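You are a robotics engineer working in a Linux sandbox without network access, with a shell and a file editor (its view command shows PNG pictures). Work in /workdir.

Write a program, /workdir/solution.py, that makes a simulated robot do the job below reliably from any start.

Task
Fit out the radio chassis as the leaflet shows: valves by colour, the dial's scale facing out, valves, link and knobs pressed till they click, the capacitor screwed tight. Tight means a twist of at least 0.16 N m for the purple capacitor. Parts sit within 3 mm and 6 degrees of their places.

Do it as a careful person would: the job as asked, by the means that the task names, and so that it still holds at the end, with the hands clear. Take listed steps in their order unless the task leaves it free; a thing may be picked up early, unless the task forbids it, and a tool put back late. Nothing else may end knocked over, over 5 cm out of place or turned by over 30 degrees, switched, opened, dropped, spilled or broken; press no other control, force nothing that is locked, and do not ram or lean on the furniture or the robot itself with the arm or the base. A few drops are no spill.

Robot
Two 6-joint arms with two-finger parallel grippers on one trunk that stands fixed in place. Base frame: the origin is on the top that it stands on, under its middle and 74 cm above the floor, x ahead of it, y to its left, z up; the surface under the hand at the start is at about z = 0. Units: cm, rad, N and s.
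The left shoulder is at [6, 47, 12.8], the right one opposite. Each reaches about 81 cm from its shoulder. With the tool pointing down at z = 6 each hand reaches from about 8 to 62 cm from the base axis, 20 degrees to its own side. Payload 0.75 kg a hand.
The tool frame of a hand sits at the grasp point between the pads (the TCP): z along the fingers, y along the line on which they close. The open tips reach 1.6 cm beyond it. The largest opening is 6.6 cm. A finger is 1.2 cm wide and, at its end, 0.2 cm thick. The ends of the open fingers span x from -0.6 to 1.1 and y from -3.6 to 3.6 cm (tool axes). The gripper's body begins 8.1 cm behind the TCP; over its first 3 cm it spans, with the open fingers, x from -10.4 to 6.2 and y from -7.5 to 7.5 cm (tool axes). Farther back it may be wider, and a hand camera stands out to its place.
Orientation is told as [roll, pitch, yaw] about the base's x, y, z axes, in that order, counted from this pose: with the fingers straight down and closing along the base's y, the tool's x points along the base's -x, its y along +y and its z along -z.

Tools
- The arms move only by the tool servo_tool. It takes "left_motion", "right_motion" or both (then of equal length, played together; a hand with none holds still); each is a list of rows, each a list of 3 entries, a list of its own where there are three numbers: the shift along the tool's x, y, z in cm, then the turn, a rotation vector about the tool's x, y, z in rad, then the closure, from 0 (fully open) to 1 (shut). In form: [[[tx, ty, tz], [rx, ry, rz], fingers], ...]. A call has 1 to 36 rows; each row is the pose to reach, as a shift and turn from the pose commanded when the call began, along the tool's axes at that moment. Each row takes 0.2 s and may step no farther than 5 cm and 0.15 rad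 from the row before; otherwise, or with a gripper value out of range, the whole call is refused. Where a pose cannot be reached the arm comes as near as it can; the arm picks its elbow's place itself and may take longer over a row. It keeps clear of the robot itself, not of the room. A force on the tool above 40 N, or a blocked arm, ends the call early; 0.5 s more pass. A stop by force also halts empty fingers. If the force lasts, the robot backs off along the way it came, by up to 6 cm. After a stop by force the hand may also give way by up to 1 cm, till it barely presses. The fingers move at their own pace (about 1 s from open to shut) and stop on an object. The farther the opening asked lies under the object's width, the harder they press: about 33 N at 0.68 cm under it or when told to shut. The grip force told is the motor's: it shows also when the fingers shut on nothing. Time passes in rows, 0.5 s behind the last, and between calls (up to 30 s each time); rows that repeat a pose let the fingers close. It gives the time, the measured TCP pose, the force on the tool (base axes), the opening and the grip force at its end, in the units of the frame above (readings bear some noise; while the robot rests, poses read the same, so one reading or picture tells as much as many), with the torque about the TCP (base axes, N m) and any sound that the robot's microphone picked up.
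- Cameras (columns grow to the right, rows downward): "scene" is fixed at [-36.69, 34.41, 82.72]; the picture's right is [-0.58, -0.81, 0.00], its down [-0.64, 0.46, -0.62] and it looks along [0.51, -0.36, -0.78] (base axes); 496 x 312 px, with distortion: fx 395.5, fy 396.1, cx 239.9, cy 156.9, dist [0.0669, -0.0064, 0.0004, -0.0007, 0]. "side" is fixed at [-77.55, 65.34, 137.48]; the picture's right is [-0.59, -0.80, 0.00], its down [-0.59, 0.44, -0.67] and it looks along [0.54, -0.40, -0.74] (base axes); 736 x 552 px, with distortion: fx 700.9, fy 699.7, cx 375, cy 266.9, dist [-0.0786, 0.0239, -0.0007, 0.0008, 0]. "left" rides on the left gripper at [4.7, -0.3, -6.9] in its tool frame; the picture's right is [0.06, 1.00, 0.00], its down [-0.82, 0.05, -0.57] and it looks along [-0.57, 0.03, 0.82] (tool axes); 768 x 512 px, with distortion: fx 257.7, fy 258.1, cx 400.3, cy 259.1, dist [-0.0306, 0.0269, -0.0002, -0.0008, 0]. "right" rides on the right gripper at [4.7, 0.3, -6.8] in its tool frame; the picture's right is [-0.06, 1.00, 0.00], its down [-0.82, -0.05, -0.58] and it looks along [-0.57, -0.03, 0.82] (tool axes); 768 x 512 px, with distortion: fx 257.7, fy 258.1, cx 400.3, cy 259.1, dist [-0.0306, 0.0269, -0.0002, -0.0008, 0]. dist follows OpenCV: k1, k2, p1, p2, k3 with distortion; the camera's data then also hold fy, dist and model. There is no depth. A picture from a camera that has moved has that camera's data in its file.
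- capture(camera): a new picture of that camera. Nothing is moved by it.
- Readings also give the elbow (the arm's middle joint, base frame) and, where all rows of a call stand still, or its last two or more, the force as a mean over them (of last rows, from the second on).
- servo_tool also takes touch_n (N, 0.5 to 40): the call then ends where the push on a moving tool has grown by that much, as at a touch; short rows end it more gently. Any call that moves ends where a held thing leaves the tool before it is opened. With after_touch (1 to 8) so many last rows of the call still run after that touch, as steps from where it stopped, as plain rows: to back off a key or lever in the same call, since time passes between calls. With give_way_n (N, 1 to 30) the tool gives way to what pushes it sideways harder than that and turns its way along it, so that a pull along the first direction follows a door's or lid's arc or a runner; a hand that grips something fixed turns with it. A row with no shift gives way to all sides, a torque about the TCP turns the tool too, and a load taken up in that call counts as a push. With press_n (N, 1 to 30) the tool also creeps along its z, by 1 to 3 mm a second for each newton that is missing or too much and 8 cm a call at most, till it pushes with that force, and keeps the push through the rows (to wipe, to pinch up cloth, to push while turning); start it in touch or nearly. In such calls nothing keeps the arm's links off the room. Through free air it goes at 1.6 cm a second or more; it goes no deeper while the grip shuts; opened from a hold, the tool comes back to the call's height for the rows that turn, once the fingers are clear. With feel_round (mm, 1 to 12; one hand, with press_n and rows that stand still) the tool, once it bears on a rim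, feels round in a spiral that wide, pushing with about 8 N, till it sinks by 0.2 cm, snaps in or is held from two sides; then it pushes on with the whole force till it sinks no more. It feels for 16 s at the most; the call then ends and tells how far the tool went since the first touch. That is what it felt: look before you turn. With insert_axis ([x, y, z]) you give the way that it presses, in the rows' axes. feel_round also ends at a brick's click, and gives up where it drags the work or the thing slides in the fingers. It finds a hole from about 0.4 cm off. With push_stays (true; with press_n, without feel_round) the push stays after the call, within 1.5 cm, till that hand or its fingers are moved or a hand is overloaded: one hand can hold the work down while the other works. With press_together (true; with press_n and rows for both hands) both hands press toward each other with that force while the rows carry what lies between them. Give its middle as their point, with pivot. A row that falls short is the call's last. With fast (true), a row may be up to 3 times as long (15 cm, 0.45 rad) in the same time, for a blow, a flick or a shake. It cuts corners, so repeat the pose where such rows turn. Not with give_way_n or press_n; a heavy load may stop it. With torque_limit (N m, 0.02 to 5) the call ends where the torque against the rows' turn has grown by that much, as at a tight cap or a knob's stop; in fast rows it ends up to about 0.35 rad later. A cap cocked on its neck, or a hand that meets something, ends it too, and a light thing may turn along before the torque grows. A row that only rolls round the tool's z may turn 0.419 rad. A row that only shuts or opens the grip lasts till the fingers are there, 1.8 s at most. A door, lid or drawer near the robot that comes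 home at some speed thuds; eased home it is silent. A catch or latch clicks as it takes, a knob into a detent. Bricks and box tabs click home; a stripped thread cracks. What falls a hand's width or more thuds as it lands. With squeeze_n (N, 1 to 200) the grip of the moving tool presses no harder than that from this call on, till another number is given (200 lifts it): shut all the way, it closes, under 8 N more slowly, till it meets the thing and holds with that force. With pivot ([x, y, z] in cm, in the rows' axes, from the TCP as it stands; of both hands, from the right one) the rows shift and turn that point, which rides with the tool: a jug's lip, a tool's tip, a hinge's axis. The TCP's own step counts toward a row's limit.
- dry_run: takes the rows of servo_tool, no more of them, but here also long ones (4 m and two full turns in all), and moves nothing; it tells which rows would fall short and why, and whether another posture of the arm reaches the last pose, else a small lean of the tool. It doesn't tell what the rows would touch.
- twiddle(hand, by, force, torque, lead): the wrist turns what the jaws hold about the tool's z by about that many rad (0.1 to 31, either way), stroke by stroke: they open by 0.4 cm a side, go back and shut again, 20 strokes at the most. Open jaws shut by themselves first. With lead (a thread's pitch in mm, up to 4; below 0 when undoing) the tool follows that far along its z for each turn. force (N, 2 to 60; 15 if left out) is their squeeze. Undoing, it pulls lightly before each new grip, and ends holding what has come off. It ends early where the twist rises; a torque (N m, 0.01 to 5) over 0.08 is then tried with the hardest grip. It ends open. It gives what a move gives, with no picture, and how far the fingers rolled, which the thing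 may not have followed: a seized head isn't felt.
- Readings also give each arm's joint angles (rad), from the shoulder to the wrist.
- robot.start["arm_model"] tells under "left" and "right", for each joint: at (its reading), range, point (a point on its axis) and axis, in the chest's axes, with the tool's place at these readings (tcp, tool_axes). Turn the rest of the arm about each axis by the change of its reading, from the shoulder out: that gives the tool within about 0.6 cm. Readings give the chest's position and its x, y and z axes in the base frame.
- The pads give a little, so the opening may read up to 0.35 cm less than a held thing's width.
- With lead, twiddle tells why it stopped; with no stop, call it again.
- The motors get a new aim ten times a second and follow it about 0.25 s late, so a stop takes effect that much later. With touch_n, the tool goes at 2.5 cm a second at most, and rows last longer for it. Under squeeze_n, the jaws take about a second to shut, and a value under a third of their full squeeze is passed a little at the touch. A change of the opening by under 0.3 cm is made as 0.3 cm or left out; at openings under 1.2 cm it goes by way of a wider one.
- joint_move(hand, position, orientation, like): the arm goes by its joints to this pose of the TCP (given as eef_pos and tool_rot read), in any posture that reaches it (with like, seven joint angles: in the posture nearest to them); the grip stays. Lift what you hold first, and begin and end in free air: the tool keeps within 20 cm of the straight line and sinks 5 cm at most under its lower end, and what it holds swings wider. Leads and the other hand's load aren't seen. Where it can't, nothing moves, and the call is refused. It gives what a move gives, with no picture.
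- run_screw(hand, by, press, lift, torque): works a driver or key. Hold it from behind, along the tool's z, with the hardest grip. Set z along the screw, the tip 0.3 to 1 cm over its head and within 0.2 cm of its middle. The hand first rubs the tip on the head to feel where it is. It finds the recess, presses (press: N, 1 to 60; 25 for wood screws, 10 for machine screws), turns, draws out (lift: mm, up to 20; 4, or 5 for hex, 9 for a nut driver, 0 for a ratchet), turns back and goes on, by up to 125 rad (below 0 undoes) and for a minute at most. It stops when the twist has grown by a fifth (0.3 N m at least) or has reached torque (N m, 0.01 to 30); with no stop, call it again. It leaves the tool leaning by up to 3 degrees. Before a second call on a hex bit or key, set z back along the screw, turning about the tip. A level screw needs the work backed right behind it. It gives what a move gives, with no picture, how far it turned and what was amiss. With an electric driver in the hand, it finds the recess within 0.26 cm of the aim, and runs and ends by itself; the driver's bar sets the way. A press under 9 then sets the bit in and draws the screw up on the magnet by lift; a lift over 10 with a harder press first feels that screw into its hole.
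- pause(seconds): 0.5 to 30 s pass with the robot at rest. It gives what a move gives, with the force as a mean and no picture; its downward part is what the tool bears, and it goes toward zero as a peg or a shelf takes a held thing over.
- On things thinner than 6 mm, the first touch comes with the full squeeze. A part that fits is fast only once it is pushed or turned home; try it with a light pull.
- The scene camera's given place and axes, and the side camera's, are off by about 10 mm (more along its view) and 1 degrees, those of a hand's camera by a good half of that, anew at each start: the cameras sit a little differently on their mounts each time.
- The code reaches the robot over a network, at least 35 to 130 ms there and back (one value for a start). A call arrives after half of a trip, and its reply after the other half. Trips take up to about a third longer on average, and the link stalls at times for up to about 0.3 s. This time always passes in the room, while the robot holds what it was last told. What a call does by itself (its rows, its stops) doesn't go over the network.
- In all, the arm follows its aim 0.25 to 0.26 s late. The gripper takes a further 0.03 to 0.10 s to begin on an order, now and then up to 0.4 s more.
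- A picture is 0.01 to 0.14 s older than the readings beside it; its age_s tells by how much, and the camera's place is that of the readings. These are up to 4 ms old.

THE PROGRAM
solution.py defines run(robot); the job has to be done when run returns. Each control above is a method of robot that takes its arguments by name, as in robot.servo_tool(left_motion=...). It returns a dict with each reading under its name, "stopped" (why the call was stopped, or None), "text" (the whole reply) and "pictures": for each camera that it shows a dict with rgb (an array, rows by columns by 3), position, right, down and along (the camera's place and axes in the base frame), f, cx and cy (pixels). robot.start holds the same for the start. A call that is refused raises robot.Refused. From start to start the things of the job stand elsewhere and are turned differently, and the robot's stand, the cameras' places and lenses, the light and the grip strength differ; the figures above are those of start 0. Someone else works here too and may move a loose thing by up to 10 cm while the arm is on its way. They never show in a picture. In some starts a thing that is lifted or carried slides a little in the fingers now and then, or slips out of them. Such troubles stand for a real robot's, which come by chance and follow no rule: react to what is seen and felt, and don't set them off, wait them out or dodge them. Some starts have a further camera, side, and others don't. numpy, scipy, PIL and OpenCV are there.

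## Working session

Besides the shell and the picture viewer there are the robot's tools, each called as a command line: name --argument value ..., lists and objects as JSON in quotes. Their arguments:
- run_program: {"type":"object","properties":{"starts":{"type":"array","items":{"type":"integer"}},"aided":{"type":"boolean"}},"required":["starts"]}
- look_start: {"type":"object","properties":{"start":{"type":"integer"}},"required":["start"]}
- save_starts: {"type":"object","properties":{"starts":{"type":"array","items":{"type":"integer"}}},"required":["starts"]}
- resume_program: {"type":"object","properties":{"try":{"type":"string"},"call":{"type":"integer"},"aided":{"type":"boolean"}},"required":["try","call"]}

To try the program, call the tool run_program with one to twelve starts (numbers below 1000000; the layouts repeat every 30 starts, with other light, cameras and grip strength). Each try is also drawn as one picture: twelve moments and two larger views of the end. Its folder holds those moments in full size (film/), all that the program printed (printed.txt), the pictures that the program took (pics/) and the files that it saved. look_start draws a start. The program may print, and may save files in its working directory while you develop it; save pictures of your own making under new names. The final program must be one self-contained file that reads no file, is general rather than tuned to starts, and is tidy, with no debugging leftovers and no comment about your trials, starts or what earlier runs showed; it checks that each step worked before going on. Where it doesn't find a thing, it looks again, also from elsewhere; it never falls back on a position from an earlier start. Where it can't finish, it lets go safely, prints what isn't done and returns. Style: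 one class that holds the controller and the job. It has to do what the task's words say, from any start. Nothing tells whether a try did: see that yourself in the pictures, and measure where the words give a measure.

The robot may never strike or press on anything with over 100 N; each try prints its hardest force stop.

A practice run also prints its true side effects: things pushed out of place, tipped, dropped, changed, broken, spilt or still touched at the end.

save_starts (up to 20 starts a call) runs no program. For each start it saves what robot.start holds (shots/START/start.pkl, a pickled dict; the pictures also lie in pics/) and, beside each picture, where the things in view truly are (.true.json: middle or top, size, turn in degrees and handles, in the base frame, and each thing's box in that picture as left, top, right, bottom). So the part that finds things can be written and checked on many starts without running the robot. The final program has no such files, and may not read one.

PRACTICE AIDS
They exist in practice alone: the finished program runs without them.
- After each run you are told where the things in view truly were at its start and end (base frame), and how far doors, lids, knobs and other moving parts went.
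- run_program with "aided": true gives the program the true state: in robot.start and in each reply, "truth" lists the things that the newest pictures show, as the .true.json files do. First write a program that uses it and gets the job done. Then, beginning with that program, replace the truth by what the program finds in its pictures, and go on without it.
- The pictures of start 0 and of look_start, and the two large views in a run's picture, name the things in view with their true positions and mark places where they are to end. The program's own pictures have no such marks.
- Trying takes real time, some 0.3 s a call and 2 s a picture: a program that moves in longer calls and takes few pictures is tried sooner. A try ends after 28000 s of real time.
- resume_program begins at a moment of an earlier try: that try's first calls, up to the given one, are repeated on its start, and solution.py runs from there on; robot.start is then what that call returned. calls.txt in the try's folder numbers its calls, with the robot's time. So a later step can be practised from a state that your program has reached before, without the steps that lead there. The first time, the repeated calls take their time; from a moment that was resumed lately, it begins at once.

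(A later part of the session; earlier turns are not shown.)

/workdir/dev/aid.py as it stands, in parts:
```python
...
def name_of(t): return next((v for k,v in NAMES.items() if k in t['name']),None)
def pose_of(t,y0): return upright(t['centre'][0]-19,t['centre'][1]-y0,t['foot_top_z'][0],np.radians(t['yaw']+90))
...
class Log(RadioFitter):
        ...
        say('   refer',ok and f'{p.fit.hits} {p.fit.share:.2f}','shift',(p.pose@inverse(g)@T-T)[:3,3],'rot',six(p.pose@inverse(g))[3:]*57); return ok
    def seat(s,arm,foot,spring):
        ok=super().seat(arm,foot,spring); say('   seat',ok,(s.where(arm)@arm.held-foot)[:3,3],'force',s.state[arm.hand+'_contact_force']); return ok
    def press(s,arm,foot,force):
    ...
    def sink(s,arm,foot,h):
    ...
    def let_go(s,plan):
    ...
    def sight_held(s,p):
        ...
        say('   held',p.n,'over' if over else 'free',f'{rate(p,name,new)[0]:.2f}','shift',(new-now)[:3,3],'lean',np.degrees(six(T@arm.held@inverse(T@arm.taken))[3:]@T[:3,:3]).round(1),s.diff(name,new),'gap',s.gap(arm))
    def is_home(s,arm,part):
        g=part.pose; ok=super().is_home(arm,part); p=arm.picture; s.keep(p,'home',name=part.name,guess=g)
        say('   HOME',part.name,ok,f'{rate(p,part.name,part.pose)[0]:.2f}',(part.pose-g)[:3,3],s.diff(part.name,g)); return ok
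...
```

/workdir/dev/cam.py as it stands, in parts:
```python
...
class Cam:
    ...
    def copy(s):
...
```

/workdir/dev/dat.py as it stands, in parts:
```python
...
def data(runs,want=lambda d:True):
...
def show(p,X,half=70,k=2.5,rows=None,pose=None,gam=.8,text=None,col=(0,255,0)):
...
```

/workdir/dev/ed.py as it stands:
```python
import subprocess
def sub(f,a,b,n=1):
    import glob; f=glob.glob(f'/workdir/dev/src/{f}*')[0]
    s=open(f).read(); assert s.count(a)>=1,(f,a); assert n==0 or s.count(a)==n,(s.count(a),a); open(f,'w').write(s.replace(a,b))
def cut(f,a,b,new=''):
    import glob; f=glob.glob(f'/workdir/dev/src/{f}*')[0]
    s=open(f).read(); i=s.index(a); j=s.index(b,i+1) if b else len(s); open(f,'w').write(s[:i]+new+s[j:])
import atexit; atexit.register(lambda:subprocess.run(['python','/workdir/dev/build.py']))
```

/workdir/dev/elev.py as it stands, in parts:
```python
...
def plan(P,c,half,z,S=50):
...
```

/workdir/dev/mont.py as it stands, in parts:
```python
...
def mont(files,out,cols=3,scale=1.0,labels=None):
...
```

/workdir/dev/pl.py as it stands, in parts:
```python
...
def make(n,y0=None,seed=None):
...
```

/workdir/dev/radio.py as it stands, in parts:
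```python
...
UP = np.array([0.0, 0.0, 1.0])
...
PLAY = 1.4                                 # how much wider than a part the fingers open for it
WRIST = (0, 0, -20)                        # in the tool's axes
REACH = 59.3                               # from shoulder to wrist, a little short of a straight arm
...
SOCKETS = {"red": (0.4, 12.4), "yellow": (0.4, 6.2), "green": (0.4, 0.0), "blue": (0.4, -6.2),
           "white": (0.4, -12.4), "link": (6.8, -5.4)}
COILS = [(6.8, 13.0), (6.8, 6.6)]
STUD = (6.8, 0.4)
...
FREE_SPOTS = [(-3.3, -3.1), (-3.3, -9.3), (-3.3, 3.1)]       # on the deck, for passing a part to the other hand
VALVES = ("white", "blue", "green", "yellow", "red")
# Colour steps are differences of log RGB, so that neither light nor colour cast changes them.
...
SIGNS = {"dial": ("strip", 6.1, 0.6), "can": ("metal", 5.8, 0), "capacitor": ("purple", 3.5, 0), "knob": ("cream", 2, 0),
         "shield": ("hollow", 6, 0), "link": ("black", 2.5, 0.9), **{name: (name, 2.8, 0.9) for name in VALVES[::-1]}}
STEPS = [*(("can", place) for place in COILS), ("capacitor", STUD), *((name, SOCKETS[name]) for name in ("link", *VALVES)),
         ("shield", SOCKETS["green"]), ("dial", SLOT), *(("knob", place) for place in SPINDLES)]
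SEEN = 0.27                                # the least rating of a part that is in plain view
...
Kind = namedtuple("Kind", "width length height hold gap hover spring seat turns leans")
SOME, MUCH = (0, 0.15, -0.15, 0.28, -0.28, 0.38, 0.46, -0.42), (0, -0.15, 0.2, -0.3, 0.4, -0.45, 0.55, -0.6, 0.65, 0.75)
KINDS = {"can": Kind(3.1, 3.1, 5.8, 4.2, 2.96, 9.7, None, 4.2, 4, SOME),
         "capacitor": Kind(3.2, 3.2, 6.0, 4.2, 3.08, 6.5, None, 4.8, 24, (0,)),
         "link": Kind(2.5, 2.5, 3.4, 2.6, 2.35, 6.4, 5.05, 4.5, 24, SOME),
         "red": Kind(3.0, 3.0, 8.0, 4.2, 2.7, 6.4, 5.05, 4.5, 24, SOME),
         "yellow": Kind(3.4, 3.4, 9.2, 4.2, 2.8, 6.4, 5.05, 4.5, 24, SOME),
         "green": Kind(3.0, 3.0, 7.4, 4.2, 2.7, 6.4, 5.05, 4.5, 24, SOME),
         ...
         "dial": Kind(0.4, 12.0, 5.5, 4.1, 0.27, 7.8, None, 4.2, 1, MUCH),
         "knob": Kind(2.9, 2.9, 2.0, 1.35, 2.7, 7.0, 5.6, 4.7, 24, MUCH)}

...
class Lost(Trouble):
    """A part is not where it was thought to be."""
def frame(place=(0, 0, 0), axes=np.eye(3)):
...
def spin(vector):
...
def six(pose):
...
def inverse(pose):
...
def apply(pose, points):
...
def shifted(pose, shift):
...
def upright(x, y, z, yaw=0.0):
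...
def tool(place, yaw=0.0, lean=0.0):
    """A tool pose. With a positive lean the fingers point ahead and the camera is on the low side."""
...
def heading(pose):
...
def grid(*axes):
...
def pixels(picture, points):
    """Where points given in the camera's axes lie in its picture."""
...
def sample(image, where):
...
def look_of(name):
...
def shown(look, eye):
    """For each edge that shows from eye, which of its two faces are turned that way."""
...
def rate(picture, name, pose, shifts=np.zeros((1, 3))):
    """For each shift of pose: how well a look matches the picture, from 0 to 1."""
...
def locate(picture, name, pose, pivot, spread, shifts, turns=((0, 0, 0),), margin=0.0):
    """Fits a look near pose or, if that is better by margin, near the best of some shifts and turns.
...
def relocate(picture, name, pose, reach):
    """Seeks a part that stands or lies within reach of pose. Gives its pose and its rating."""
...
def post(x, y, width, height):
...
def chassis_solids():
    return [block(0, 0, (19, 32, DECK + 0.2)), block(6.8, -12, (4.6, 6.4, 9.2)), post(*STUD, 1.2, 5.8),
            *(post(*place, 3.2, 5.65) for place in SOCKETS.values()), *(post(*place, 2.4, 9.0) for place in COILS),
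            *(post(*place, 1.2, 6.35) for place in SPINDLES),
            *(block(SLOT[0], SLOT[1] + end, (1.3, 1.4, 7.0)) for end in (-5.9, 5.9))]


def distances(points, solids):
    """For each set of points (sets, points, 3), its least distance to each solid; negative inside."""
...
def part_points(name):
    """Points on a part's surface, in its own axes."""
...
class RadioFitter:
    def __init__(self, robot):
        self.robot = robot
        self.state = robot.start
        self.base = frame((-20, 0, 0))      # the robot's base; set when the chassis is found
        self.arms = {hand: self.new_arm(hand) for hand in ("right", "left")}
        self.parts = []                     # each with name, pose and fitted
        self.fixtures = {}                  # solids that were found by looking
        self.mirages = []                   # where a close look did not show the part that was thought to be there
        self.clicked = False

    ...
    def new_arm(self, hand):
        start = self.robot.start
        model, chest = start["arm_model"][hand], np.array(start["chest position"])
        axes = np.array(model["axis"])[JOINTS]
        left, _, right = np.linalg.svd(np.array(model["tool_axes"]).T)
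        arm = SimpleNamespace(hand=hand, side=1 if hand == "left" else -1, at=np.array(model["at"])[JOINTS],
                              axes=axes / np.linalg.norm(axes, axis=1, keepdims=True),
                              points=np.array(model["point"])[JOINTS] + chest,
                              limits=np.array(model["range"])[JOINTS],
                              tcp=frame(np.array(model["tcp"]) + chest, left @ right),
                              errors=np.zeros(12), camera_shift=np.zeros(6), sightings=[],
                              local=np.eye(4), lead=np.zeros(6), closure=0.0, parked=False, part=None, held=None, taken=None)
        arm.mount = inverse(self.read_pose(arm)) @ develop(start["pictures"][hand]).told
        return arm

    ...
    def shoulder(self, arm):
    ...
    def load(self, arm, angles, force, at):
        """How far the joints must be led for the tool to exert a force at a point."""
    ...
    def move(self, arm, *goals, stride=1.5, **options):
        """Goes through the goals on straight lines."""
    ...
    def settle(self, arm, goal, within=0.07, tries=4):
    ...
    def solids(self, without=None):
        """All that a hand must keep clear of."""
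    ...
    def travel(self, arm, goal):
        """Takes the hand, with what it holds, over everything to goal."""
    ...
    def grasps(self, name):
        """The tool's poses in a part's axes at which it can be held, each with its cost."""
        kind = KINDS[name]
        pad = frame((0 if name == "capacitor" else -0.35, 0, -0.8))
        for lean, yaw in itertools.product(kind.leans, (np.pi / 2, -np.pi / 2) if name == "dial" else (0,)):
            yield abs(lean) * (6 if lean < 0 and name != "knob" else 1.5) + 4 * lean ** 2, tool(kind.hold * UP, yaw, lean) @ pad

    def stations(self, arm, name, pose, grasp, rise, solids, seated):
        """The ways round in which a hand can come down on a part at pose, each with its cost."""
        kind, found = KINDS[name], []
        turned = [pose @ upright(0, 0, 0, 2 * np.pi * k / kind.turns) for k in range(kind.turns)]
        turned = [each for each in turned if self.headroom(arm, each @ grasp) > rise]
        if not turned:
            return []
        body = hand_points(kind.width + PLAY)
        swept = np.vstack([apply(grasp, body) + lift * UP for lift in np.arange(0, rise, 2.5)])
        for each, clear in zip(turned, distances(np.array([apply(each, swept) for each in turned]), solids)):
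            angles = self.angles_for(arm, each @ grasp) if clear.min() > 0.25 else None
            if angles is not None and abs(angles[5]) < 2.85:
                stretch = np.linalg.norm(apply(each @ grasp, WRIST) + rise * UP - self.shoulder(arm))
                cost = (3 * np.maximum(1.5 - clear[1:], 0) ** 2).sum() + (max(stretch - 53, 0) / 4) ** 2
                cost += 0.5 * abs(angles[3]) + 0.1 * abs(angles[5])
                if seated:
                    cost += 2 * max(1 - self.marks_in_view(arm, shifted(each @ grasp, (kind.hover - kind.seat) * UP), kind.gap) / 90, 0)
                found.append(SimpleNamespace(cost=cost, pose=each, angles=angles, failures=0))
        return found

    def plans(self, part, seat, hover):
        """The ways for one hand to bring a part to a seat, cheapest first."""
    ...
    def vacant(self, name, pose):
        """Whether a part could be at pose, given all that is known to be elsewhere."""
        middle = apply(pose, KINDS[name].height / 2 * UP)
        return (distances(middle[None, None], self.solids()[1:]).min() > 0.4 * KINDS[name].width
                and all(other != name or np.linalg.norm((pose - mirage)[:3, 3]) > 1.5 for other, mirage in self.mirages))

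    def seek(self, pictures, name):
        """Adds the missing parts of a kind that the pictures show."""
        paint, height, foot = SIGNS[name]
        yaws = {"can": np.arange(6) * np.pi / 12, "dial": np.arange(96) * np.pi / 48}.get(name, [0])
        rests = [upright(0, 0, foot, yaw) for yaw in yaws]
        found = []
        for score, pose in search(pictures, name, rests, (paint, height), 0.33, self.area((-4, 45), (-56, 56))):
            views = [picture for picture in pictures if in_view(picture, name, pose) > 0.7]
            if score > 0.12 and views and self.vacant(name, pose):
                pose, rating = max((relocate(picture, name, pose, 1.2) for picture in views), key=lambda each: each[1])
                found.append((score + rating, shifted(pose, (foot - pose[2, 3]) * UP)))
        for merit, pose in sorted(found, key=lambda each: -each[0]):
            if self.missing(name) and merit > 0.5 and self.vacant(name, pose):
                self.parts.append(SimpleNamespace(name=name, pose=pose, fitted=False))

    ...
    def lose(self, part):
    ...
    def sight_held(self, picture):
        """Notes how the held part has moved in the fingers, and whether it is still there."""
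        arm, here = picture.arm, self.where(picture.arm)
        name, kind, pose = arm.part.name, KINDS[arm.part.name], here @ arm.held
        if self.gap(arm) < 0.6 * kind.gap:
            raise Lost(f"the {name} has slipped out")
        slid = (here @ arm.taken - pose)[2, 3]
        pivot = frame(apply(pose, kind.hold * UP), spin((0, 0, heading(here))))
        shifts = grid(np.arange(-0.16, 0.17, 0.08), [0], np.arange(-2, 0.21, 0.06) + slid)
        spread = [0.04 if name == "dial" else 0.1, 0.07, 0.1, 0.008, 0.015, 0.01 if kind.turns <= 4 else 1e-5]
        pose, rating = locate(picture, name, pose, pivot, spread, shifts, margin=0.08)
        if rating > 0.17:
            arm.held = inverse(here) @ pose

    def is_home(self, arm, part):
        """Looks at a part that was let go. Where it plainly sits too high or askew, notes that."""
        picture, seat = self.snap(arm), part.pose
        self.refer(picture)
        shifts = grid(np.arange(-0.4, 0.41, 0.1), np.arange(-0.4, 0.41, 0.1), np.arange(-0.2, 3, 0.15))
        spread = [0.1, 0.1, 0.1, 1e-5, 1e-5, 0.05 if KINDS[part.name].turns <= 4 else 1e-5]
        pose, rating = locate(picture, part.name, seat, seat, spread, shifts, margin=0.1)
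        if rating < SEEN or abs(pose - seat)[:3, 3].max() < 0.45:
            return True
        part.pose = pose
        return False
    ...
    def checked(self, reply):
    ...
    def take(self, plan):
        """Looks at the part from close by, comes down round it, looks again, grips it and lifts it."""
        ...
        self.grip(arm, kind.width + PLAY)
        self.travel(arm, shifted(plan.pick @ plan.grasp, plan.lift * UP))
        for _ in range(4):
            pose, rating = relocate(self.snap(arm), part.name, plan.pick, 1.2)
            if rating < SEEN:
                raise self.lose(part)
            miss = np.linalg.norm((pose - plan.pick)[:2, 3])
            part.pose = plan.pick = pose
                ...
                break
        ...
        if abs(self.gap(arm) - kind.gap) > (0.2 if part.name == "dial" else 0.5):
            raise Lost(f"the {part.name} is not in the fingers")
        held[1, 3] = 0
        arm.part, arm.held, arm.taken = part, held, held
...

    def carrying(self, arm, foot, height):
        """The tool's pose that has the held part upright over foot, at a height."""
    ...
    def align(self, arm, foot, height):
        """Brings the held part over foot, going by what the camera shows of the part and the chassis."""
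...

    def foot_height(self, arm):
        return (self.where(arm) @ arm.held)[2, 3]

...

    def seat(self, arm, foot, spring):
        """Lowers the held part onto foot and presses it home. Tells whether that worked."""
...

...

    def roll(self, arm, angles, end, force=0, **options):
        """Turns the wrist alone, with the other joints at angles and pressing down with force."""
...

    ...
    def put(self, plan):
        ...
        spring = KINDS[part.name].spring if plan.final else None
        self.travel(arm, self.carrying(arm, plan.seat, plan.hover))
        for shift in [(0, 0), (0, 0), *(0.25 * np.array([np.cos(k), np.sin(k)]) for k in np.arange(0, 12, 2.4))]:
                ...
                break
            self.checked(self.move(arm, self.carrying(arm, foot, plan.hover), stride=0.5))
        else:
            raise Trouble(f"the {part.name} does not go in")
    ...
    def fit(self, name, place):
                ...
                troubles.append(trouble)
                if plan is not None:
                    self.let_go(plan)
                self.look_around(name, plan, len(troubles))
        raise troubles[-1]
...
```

```bash
cd /workdir/dev; sed -i 's/^Y0={}/Y0={5:0,11:0,15:5,18:0,20:0,21:0,23:10,25:0,26:0,28:0,29:5}/' pl.py; cat > ord.py <<'E'
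from pl import *
import multiprocessing as mp
def table(n):
    s=make(n,seed=1); part={p.name:p for p in s.parts}; cans=[p for p in s.parts if p.name=='can']
    for c,pl in zip(cans,COILS): c.pose=upright(*pl,4.2)
    part['capacitor'].pose=upright(*STUD,4.4); part['link'].pose=upright(*SOCKETS['link'],4.5)
    home={v:part[v].pose for v in VALVES}; C={}
    for k in range(5):
        for done in itertools.combinations(VALVES,k):
            for v in VALVES: part[v].pose=upright(*SOCKETS[v],4.5) if v in done else home[v]
            for v in VALVES:
                if v not in done:
                    p=s.plans(part[v],upright(*SOCKETS[v],4.5),6.4); C[frozenset(done),v]=(p[0].cost,np.arcsin(-p[0].grasp[2,0])) if p else (99,0)
    return C
if __name__=='__main__':
    with mp.Pool(2) as pool: R=pool.map(table,range(30))
    pickle.dump(R,open('/tmp/ord.pkl','wb'))
E
time OMP_NUM_THREADS=1 python ord.py; python - <<'E'
import pickle,itertools,numpy as np
np.set_printoptions(suppress=True,precision=1,linewidth=220)
R=pickle.load(open('/tmp/ord.pkl','rb')); V=("white", "blue", "green", "yellow", "red")
res={}
for o in itertools.permutations(V): res[o]=np.array([[C[frozenset(o[:i]),v][0] for i,v in enumerate(o)] for C in R])
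for o in sorted(res,key=lambda o:(res[o]**2).sum())[:8]+[V]: print(o,res[o].mean(0),res[o].max(0))
print('dyn',np.array([min(r[n].max() for r in res.values()) for n in range(30)]))
o=min(res,key=lambda o:(res[o]**2).sum()); print(res[o].T); print(res[V].T); print(np.array([[C[frozenset(o[:i]),v][1] for i,v in enumerate(o)] for C in R]).T)
E
```

```text
('yellow', 'green', 'red', 'white', 'blue') [0.9 0.3 0.1 3.5 0.9] [1.1 0.6 0.3 4.5 1.3]
('red', 'green', 'yellow', 'white', 'blue') [1.  0.2 0.4 3.5 0.9] [1.3 0.4 0.5 4.5 1.3]
('green', 'yellow', 'red', 'white', 'blue') [1.  0.4 0.1 3.5 0.9] [2.4 0.4 0.3 4.5 1.3]
('green', 'red', 'yellow', 'white', 'blue') [1.  0.1 0.4 3.5 0.9] [2.4 0.3 0.5 4.5 1.3]
('yellow', 'red', 'green', 'white', 'blue') [0.9 1.  0.2 3.5 0.9] [1.1 1.3 0.6 4.5 1.3]
('red', 'yellow', 'green', 'white', 'blue') [1.  1.  0.2 3.5 0.9] [1.3 1.2 0.6 4.5 1.3]
('yellow', 'white', 'red', 'blue', 'green') [0.9 3.8 0.1 0.9 0.2] [1.1 4.8 0.2 1.3 0.6]
('yellow', 'white', 'red', 'green', 'blue') [0.9 3.8 0.1 0.2 0.9] [1.1 4.8 0.2 0.6 1.3]
('white', 'blue', 'green', 'yellow', 'red') [6.8 1.  1.1 0.3 0.1] [8.  1.5 2.3 0.3 0.1]
dyn [3.8 4.2 3.7 1.  3.8 4.1 3.9 3.8 3.3 3.6 4.2 3.8 4.  4.5 3.8 1.9 3.2 3.4 3.6 3.8 3.9 4.  3.9 1.  3.6 3.7 3.8 4.  3.7 1.9]
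[[1.  1.  0.9 0.7 0.9 0.9 1.  0.9 0.9 1.  1.1 0.7 0.9 1.1 1.  0.8 1.1 0.9 1.1 0.9 1.1 0.9 0.9 0.9 0.8 1.  0.8 0.8 0.7 1.1]
 [0.3 0.4 0.3 0.2 0.2 0.3 0.3 0.3 0.2 0.2 0.4 0.3 0.3 0.6 0.3 0.2 0.2 0.2 0.2 0.2 0.3 0.3 0.3 0.2 0.3 0.4 0.3 0.3 0.3 0.2]
 [0.1 0.1 0.1 0.1 0.2 0.1 0.2 0.1 0.1 0.1 0.1 0.1 0.1 0.2 0.1 0.1 0.2 0.1 0.1 0.1 0.1 0.1 0.1 0.3 0.2 0.2 0.1 0.1 0.1 0.1]
 [3.8 4.2 3.7 1.  3.8 4.1 3.9 3.8 3.3 3.6 4.2 3.8 4.  4.5 3.8 1.9 3.2 3.4 3.6 3.8 3.9 4.  3.9 1.  3.6 3.7 3.8 4.  3.7 1.9]
 [1.  1.1 0.9 0.  1.  1.  1.  1.  0.9 0.9 1.2 0.9 1.  1.3 1.  0.4 0.8 0.9 0.9 1.  1.  1.  1.  0.  0.9 1.  1.  1.1 1.  0.4]]
[[7.4 7.7 6.7 2.7 7.6 7.3 7.4 7.6 7.3 7.4 7.8 7.5 7.2 8.  7.3 4.7 7.  7.1 7.3 7.4 7.4 7.2 7.2 2.4 7.5 7.4 7.4 7.9 7.  3.4]
 [1.1 1.2 1.1 0.  1.  1.  1.1 1.1 1.  1.1 1.3 1.1 1.1 1.5 1.1 0.4 1.  1.  1.  1.1 1.2 1.1 1.1 0.  1.1 1.1 1.1 1.2 1.1 0.4]
 [0.9 1.  0.9 0.8 1.  0.8 0.9 1.4 0.8 1.3 0.9 2.3 0.9 0.9 0.8 1.2 0.8 0.8 0.9 0.8 1.  1.1 0.9 1.7 0.7 1.7 0.9 0.8 0.7 1.6]
 [0.3 0.3 0.3 0.3 0.3 0.3 0.3 0.3 0.3 0.3 0.3 0.3 0.3 0.3 0.3 0.3 0.3 0.3 0.3 0.3 0.3 0.3 0.3 0.3 0.3 0.3 0.3 0.3 0.3 0.3]
 [0.1 0.1 0.1 0.1 0.1 0.1 0.1 0.1 0.1 0.1 0.1 0.1 0.1 0.1 0.1 0.1 0.1 0.1 0.1 0.1 0.1 0.1 0.1 0.1 0.1 0.1 0.1 0.1 0.1 0.1]]
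[[-0.  -0.  -0.  -0.  -0.  -0.   0.1 -0.  -0.  -0.   0.1 -0.  -0.  -0.  -0.  -0.   0.1 -0.  -0.  -0.   0.1 -0.  -0.  -0.  -0.  -0.  -0.  -0.  -0.  -0. ]
 [-0.  -0.  -0.  -0.  -0.  -0.  -0.  -0.  -0.  -0.  -0.  -0.  -0.  -0.  -0.  -0.  -0.  -0.  -0.  -0.  -0.  -0.  -0.  -0.  -0.  -0.  -0.  -0.  -0.  -0. ]
 [-0.  -0.  -0.  -0.  -0.  -0.  -0.  -0.  -0.  -0.  -0.  -0.  -0.  -0.  -0.  -0.  -0.  -0.  -0.  -0.  -0.  -0.  -0.  -0.  -0.  -0.  -0.  -0.  -0.  -0. ]
 [ 0.5  0.5  0.5  0.1  0.5  0.5  0.5  0.5  0.5  0.5  0.5  0.5  0.5  0.5  0.5  0.4  0.5  0.5  0.5  0.5  0.5  0.5  0.5  0.1  0.5  0.5  0.5  0.5  0.5  0.4]
 [ 0.3  0.3  0.3 -0.   0.3  0.3  0.3  0.3  0.3  0.3  0.3  0.3  0.3  0.3  0.3  0.1  0.3  0.3  0.3  0.3  0.3  0.3  0.3 -0.   0.3  0.3  0.3  0.3  0.3  0.1]]
real	8m43.674s
user	16m31.490s
sys	0m0.334s
```

```bash
cd /workdir; ls dev | tr '\n' ' '; ls /tmp/*.png | head -30; ls *.png *.md *.txt 2>/dev/null
```

```text
__pycache__ a1.py a2.py a3.py a4.py a5.py a6.py a7.py aid.py ba0.py ba1.py ba2.py ba3.pkl ba3.py bad.pkl build.py ca.py cam.py cl.py close.pkl col.py col2.py core.py dat.py ds.py ds2.py ds3.py e2.py ed.py elev.py fi.py fi2.py fr.py fr2.py g.npy h.py kin.py lo.py lo2.py lo3.py mont.py ord.py pl.py pr.py radio.py rd.py rec.py rp.py rv.py se.py sh.py solution_log.py src st.py sta.py t1.py t2.py t3.py t4.py t5.py t6.py t7.py t8.py t9.py vf.py views.pkl vis.py vw.py x1.py /tmp/m.png
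```

```bash
cd /workdir/dev; python - <<'E'
from dat import *
best=None
for p in data('016_start3',lambda d:'leaflet' in d['fixtures']):
    T=p.fixtures['leaflet'][0]@frame((-0.5,0,0))
    G=grid([0],np.linspace(21,-21,12),np.linspace(30,0,9)); c=apply(inverse(p.pose)@T,G)
    v=(sample(p.clear,pixels(p,c))*(c[:,2]>1)).mean(); s=v**2/np.linalg.norm(c,axis=1).mean()
    if best is None or s>best[0]: best=(s,p,T,v)
s,p,T,v=best; print(p.run,p.n,v)
G=grid([0],np.linspace(21,-21,1260),np.linspace(30,0,900)); o=sample(p.rgb,pixels(p,apply(inverse(p.pose)@T,G))).reshape(1260,900,3).transpose(1,0,2)
import pickle
st=pickle.load(open('/workdir/shots/0/start.pkl','rb')); im=st['pictures']['side']['rgb']
cv2.imwrite('/tmp/m.png',np.clip(o,0,255).astype(np.uint8)[...,::-1])
E
ls ../runs | head -20
```

```text
016_start36 289 0.7592592592592593
003_start3
004_start0
005_start0
005_start1
005_start2
006_start0
006_start2
007_start0
007_start21
007_start23
007_start25
007_start3
007_start5
008_start0
009_start0
010_start0
011_start0
012_start1
013_start13
014_start2
```

View /tmp/m.png

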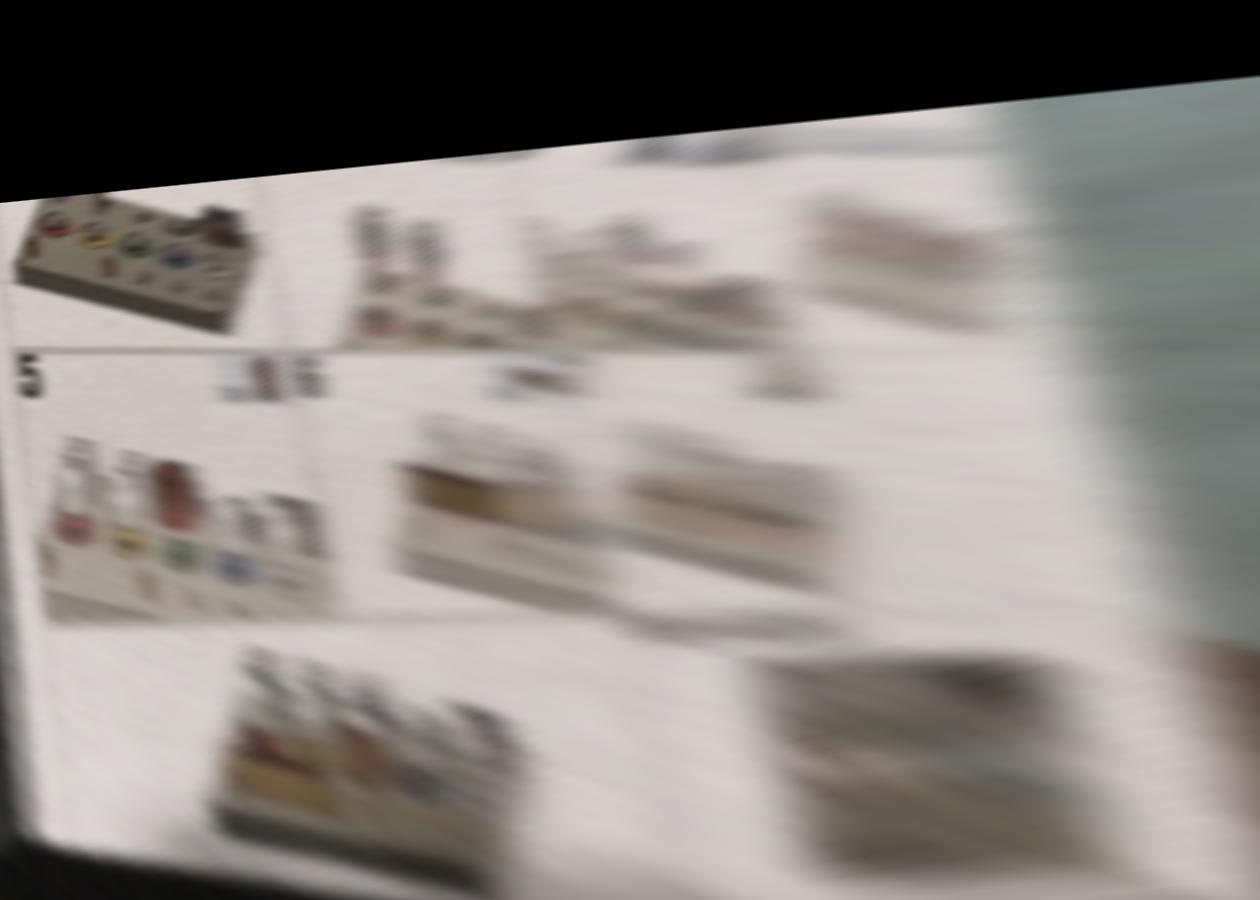

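```bash
cd /workdir; ls runs | head -3; ls -d runs/00[0-4]*/ /workdir/*/ ; for r in runs/003* runs/004*; do ls $r/pics/*.png | wc -l; done; python dev/mont.py /tmp/m.png 6 0.3 $(ls runs/003*/pics/*.png | head -30)
```

```text
003_start3
004_start0
005_start0
/workdir/dev/
/workdir/pics/
/workdir/runs/
/workdir/shots/
/workdir/start0/
/workdir/v/
runs/003_start3/
runs/004_start0/
4
12
```

View /tmp/m.png

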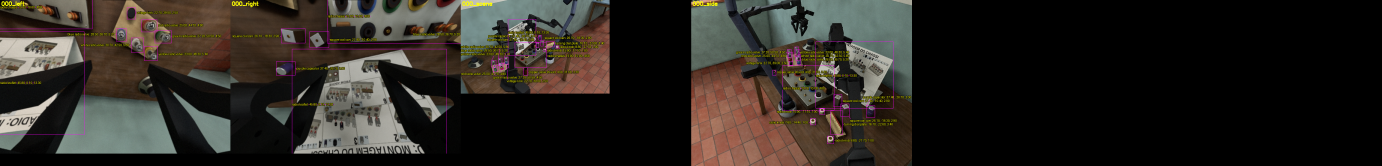

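```bash
cd /workdir; ls v pics | head -60; ls runs/004*/pics/*.png runs/004*/
```

```text
pics:

v:
a.png
b.png
runs/004_start0/pics/000_left.png
runs/004_start0/pics/000_right.png
runs/004_start0/pics/000_scene.png
runs/004_start0/pics/000_side.png
runs/004_start0/pics/002_right.png
runs/004_start0/pics/004_right.png
runs/004_start0/pics/007_right.png
runs/004_start0/pics/009_right.png
runs/004_start0/pics/011_right.png
runs/004_start0/pics/013_right.png
runs/004_start0/pics/016_left.png
runs/004_start0/pics/018_left.png

runs/004_start0/:
calls.txt
film
film.png
pics
printed.txt
solution.py
```

```bash
cd /workdir; python - <<'E'
import sys; sys.path.insert(0,'dev')
from mont import *
mont([cv2.imread(f'runs/004_start0/pics/{n}_right.png')[::-1,::-1].copy() for n in ('002','004')],'/tmp/m.png',2,1.25)
E
```

```text
(no output)
```

View /tmp/m.png

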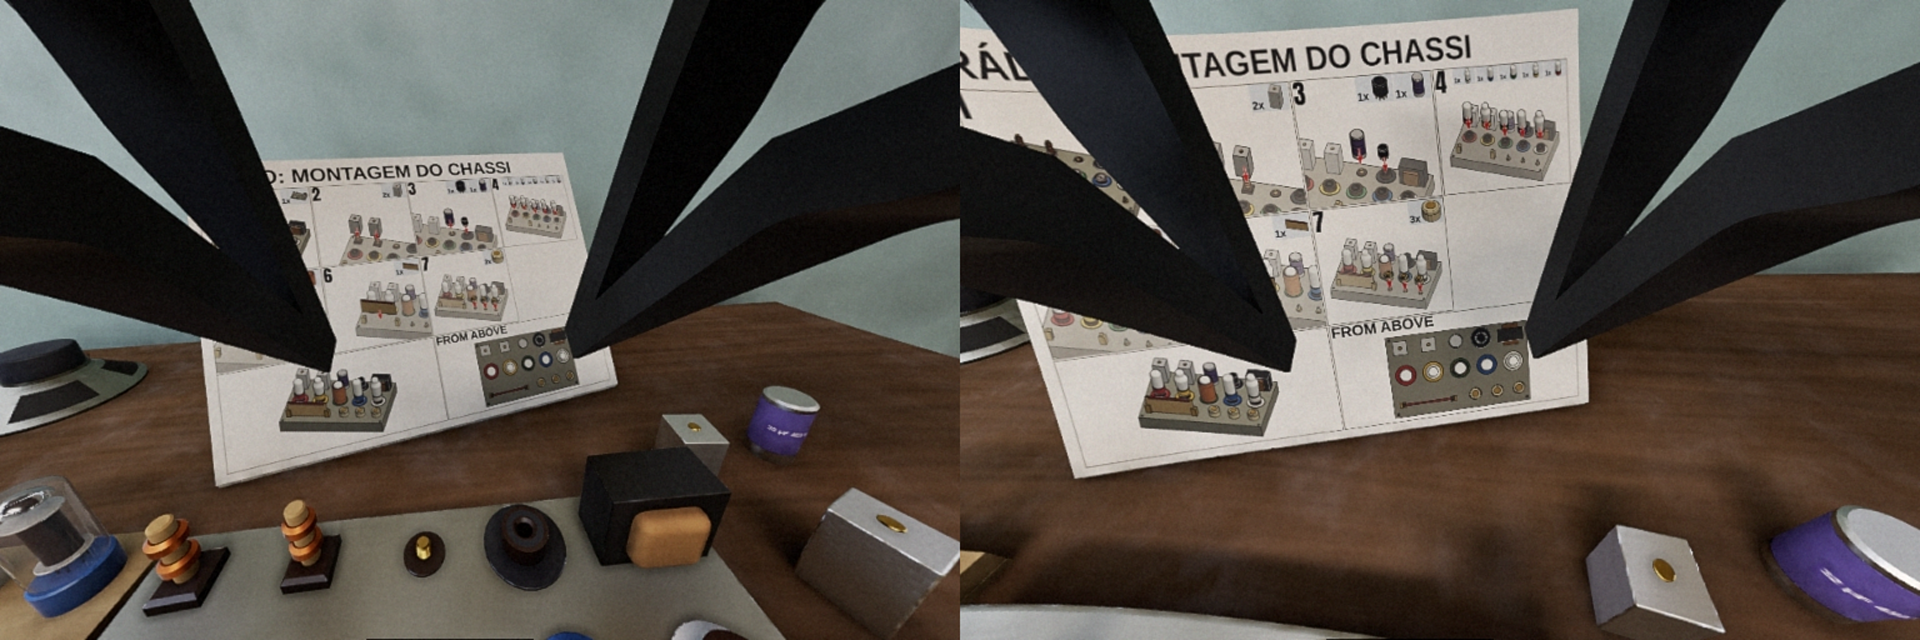

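```bash
cd /workdir/dev; python - <<'E'
from ed import *
sub('1head','VALVES = ("white", "blue", "green", "yellow", "red")','VALVES = ("yellow", "green", "red", "white", "blue")        # in the order that leaves a hand the most room')
sub('1head','**{name: (name, 2.8, 0.9) for name in VALVES[::-1]}}','\n         **{name: (name, 2.8, 0.9) for name in ("red", "yellow", "green", "blue", "white")}}')
sub('1head','("black", 2.5, 0.9), \n','("black", 2.5, 0.9),\n')
sub('1head','"knob": Kind(2.9, 2.9, 2.0, 1.35, 2.7, 7.0, 5.6, 4.7, 24, MUCH)','"knob": Kind(2.9, 2.9, 2.0, 1.35, 2.7, 6.4, 5.2, 4.7, 24, MUCH)')
sub('1head','''WRIST = (0, 0, -20)                        # in the tool's axes''','''PAD, WRIST = (0.35, 0, 0.8), (0, 0, -20)   # in the tool's axes''')
sub('4solid','post(*place, 1.2, 6.35)','post(*place, 1.2, 5.8)')
sub('5arm','''        self.mirages = []                   # where a close look did not show the part that was thought to be there
''','')
sub('5arm','''camera_shift=np.zeros(6), sightings=[],''','''camera_shift=np.zeros(6), sightings=[], setbacks=[],''')
cut('8find','''        return (distances(middle''','''    def seek(''','''        return distances(middle[None, None], self.solids()[1:]).min() > 0.4 * KINDS[name].width

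''')
cut('6plan','''        pad = frame((0 if name''','''    def stations(''','''        pad = inverse(frame(np.multiply(PAD, (name != "capacitor", 1, 1))))
        for lean, yaw in itertools.product(kind.leans, (np.pi / 2, -np.pi / 2) if name == "dial" else (0,)):
            cost = abs(lean) * (6 if lean < 0 and name != "knob" else 1.5) + 4 * lean ** 2
            yield cost, tool((0, -np.sign(yaw), kind.hold), yaw, lean) @ pad

''')
sub('6plan','''                cost += 0.5 * abs(angles[3]) + 0.1 * abs(angles[5])
''','''                cost += 0.5 * abs(angles[3]) + 0.1 * abs(angles[5])
                for setback in arm.setbacks:
                    cost += 3 * np.exp(-((six(inverse(setback) @ each @ grasp) / np.repeat((8, 0.4), 3)) ** 2).sum())
''')
cut('8find','''        slid = (here @ arm.taken''','''    def is_home(''','''        slid = (here @ arm.taken - pose)[2, 3]
        pivot = frame(apply(here, PAD), spin((0, 0, heading(here))))
        shifts = grid(np.arange(-0.16, 0.17, 0.08), [0], np.arange(-2, 0.21, 0.06) + slid)
        spread = ([0.2, 0.07, 0.2, 0.008, 0.05, 0.015] if name == "dial" else
                  [0.1, 0.07, 0.1, 0.008, 0.015, 0.01 if kind.turns <= 4 else 1e-5])
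        for tilts in ([0], np.arange(-0.4, 0.41, 0.08)):
            found, rating = locate(picture, name, pose, pivot, spread, shifts, grid([0], tilts, [0]), 0.08)
            if rating > SEEN:
                break
        if rating > 0.17:
            arm.held = inverse(here) @ found

''')
cut('8find','''        spread = [0.1, 0.1, 0.1, 1e-5, 1e-5, 0.05''',None,'''        spread = ([0.2, 0.3, 0.3, 0.1, 0.01, 0.05] if part.name == "dial" else
                  [0.1, 0.1, 0.1, 1e-5, 1e-5, 0.05 if KINDS[part.name].turns <= 4 else 1e-5])
        pose, rating = locate(picture, part.name, seat, seat, spread, shifts, margin=0.1)
        points = part_points(part.name)
        if rating < SEEN or abs(apply(pose, points) - apply(seat, points)).max() < 0.5:
            return True
        part.pose = pose
        return False

''')
sub('9job','''            raise Lost(f"the {part.name} is not in the fingers")
        held[1, 3] = 0''','''            raise self.lose(part)
        held[1, 3] = 0''')
cut('9job','''        for _ in range(4):
            picture = self.snap(arm)
            self.refer(picture)''','''    def foot_height''','''        for look in range(4):
            picture = self.snap(arm)
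            self.refer(picture)
            self.sight_held(picture)
            miss = np.linalg.norm((self.where(arm) @ arm.held - foot)[:2, 3])
            self.settle(arm, self.carrying(arm, foot, height), 0.05)
            if look and miss < 0.15:
                return

''')
cut('9job','''    def seat(self''','''    def roll(''','''    def seat(self, arm, foot, spring, firmly):
        """Lowers the held part onto foot and presses it home, but not hard while it seems to stand on a rim."""
        self.clicked = False
        if not self.sink(arm, foot, spring or foot[2, 3] + 0.2):
            return False
        if spring:
            for force in (8, 13, 17, 21, 25, 29):
                on_rim = force > 13 and not firmly and self.foot_height(arm) > foot[2, 3] + 0.68
                if self.clicked or on_rim or self.press(arm, foot, force)["stopped"]:
                    break
        self.press(arm, foot, 4)
        return self.clicked if spring else self.foot_height(arm) < foot[2, 3] + 0.45

    def slot_in(self, arm, foot):
        """Lets the dial's near end into its post first and draws it up to that post's back, then levels it."""
        near = np.sign(self.shoulder(arm)[1] - foot[1, 3])
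        loose, snug, level = (foot @ frame((0, near * shift, 0), spin((-tilt * near, 0, 0)))
                              for shift, tilt in ((-0.3, 0.16), (0.2, 0.16), (0.22, 0)))
        self.settle(arm, self.carrying(arm, loose, 8.6))
        if not self.sink(arm, loose, 6.9):
            return False
        self.settle(arm, self.carrying(arm, snug, 6.9), 0.1, 2)
        self.checked(self.move(arm, self.carrying(arm, level, 5.9), self.carrying(arm, foot, 5.4),
                               self.carrying(arm, foot, 4.4), stride=0.2, free=False))
        for force in (8, 4):
            self.press(arm, foot, force)
        return self.foot_height(arm) < 5.0

''')
cut('9job','''        self.travel(arm, self.carrying(arm, plan.seat, plan.hover))''','''                break
            self.checked(self.move(arm, self.carrying(arm, foot, plan.hover)''','''        self.travel(arm, self.carrying(arm, plan.seat, plan.hover + 0.6))
        for attempt, shift in enumerate([0, 0, *(0.25 * np.exp(2.4j * np.arange(5)))]):
            foot = shifted(plan.seat, (shift.real, shift.imag, 0))
            self.align(arm, foot, plan.hover)
            if self.slot_in(arm, foot) if part.name == "dial" else self.seat(arm, foot, spring, attempt % 3 == 1):
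''')
sub('9job','''                if plan is not None:
                    self.let_go(plan)''','''                if plan is not None:
                    plan.arm.setbacks.append(self.where(plan.arm))
                    self.let_go(plan)''')
E
sed -i 's/def seat(s,arm,foot,spring):/def seat(s,arm,foot,spring,firmly):/; s/ok=super().seat(arm,foot,spring);/ok=super().seat(arm,foot,spring,firmly);/' aid.py
cat lo3.py; cat > lo4.py <<'E'
"""replays sight_held / is_home / relocate for logged pictures"""
from dat import *
kinds,tags,runs=sys.argv[1].split(','),sys.argv[2].split(','),sys.argv[3]
class G(F):
    def where(s,arm): return arm.T
    def gap(s,arm): return arm.g
    def snap(s,arm): return arm.p
    def refer(s,p): pass
s=G(); R={}
for p in data(runs,lambda d:d.get('name') in kinds and d['tag'] in tags):
    a=p.arm; a.T=p.pose@inverse(p.cam); a.g=p.gap; a.p=p; t0=time.time() if 0 else 0
    c=[t for t in p.truth if name_of(t)==p.name]
    if not c: continue
    t=min(c,key=lambda t:np.linalg.norm((pose_of(t,p.y0)-p.guess)[:3,3])); C=np.array(t['centre'])-(19,p.y0,0); C[2]=np.mean(t['foot_top_z']); h=KINDS[p.name].height; x=''
    if p.tag in('held','over','slot'):
        a.part=SimpleNamespace(name=p.name); a.held=a.taken=inverse(a.T)@p.guess; s.sight_held(p); q=a.T@a.held
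    elif p.tag=='home': part=SimpleNamespace(name=p.name,pose=p.guess); x=s.is_home(a,part); q=part.pose
    else: q,_=relocate(p,p.name,p.guess,1.2 if p.tag=='close' else .45)
    d=(C-apply(q,h/2*UP))@spin((0,0,heading(a.T))); r=rate(p,p.name,q)[0]; tilt=np.degrees(np.arccos(min(q[2,2],1)))
    R.setdefault((p.name,p.tag),[]).append([*d,tilt-t['tilt'],r])
    if len(sys.argv)>4 and (abs(d).max()>float(sys.argv[4]) or r<.2): print(p.run,p.n,p.name,p.tag,d,round(tilt,1),t['tilt'],round(r,2),x)
for k,v in R.items(): v=np.array(v); print(k,len(v),'med',np.median(v,0),'mad',1.5*np.median(abs(v-np.median(v,0)),0),'max',abs(v).max(0)[:4],'min',v[:,4].min().round(2))
E
python lo4.py dial close,low,held,over,home 016 0.35 | awk '!/start45/ || NR%4==0'
```

```text
from sh import true_pose
from dat import *
import collections,time
rng=np.random.default_rng(0); R=collections.defaultdict(list)
kinds=sys.argv[1].split(',') if len(sys.argv)>1 and sys.argv[1]!='all' else KINDS
tags=sys.argv[2].split(',')
for p in data(sys.argv[3] if len(sys.argv)>3 else '014,015',lambda d:d.get('name') in kinds and d['tag'] in tags):
    T=true_pose(p); name=p.name; k=KINDS[name]
    if T is None: continue
    tl=p.pose@inverse(p.cam); ax=upright(0,0,0,yaw_of(tl))[:3,:3]
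    w=1.2 if p.tag=='close' else .45; t0=time.time()
    g=shifted(T,(*rng.normal(0,.3 if p.tag=='close' else .1,2),0))@upright(0,0,0,rng.normal(0,.03 if p.tag=='close' else .01))
    q,sc=relocate(p,name,g,w); a=[]; t0=time.time()-t0
    if p.tag=='close':
      for i in range(3):
        an=rng.random()*6.28; g=shifted(T,(3+3*rng.random())*np.array([np.cos(an),np.sin(an),0]))
        if any(np.linalg.norm((pose_of(t,p.y0)-g)[:2,3])<3 for t in p.truth if name_of(t)): continue
        a.append(relocate(p,name,g,w)[1])
    R[name,p.tag].append((sc,*(q-T)[:3,3]@ax,max(a,default=0),57*(k.turns<5)*wrap(yaw_of(q)-yaw_of(T),6.283),t0))
for k in kinds:
 for tag in tags:
    a=np.array(R[k,tag]); print(k[:5].ljust(5),tag.ljust(5),len(a),'score',np.percentile(a[:,0],[0,10,50]),'med',np.median(a[:,1:4],0),'err',np.percentile(np.hypot(a[:,1],a[:,2]),[50,90,100]),'z',abs(a[:,3]).max().round(2),'absent',np.percentile(a[:,4],[90,100]),'yaw',abs(a[:,5]).max().round(1),'t',a[:,6].max().round(2))
016_start31 525 dial over [ 0.12 -0.22 -0.4 ] 0.4 3 0.47 
016_start31 530 dial over [ 0.14 -0.24 -0.39] 0.2 2 0.44 
016_start44 494 dial home [-0.1  0.  -0. ] 0.0 0 0.11 True
016_start45 529 dial over [ 0.12 -0.13 -0.57] 0.7 0 0.31 
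016_start45 570 dial over [ 0.14 -0.14 -0.39] 2.3 1 0.38 
016_start45 607 dial over [-0.2  -0.23 -0.51] 0.3 7 0.26 
016_start45 638 dial over [ 0.25 -0.27  1.67] 1.7 7 0.23 
016_start45 702 dial over [ 0.82 -0.11 -0.35] 0.9 0 0.25 
016_start45 732 dial over [ 0.83 -0.23 -0.53] 2.0 0 0.3 
016_start45 756 dial over [ 0.87 -0.16 -0.12] 10.8 7 0.35 
016_start45 797 dial low [ 1.82 -0.14  0.3 ] 0.0 7 0.36 
016_start45 837 dial over [ 1.83 -0.11  0.11] 0.7 7 0.23 
016_start45 868 dial over [ 1.68 -0.24 -0.46] 5.0 5 0.18 
016_start45 904 dial over [ 1.67 -0.14 -0.28] 0.1 5 0.21 
016_start45 942 dial close [ 0.9  -0.08  0.14] 0.0 7 0.59 
016_start45 958 dial held [ 1.22 -0.13 -0.4 ] 7.2 8 0.29 
016_start45 983 dial over [ 1.32 -0.08 -0.12] 11.9 8 0.31 
016_start45 1017 dial over [ 1.75 -0.25  1.  ] 0.3 7 0.01 
016_start45 1057 dial home [ 1.5 -0.1  1.4] 0.0 14 0.54 True
('dial', 'close') 18 med [ 0.   -0.06 -0.01  0.    0.58] mad [0.15 0.05 0.08 0.   0.08] max [1.58 0.16 0.35 7.  ] min 0.45
('dial', 'low') 13 med [-0.03 -0.09 -0.15  0.    0.45] mad [0.17 0.04 0.11 0.   0.1 ] max [1.82 0.2  0.3  7.  ] min 0.29
('dial', 'held') 13 med [-0.   -0.05 -0.18  0.36  0.39] mad [0.14 0.05 0.1  0.41 0.12] max [1.4  0.28 0.4  2.17] min 0.25
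('dial', 'over') 92 med [ 0.12 -0.14 -0.15 -0.15  0.33] mad [0.44 0.09 0.25 2.12 0.11] max [1.86 0.31 1.88 8.65] min 0.01
('dial', 'home') 9 med [-0.1  -0.   -0.    0.    0.48] mad [0.   0.   0.   0.   0.09] max [ 1.5  0.1  1.4 14. ] min 0.11
```

```bash
cd /workdir/dev; python - <<'E'
from dat import *
out=[]
for p in data('016_start44,016_start45',lambda d:d['tag']=='home' and d['name']=='dial'):
    rows=look_of('dial').rows; eye=inverse(inverse(p.pose)@p.guess)[:3,3]
    out.append(show(p,apply(p.guess,[0,-2,4]),170,2.4,rows=rows[shown(look_of('dial'),eye).any(1)],pose=p.guess,text=p.run))
mont(out,'/tmp/m.png',2)
E
```

```text
(no output)
```

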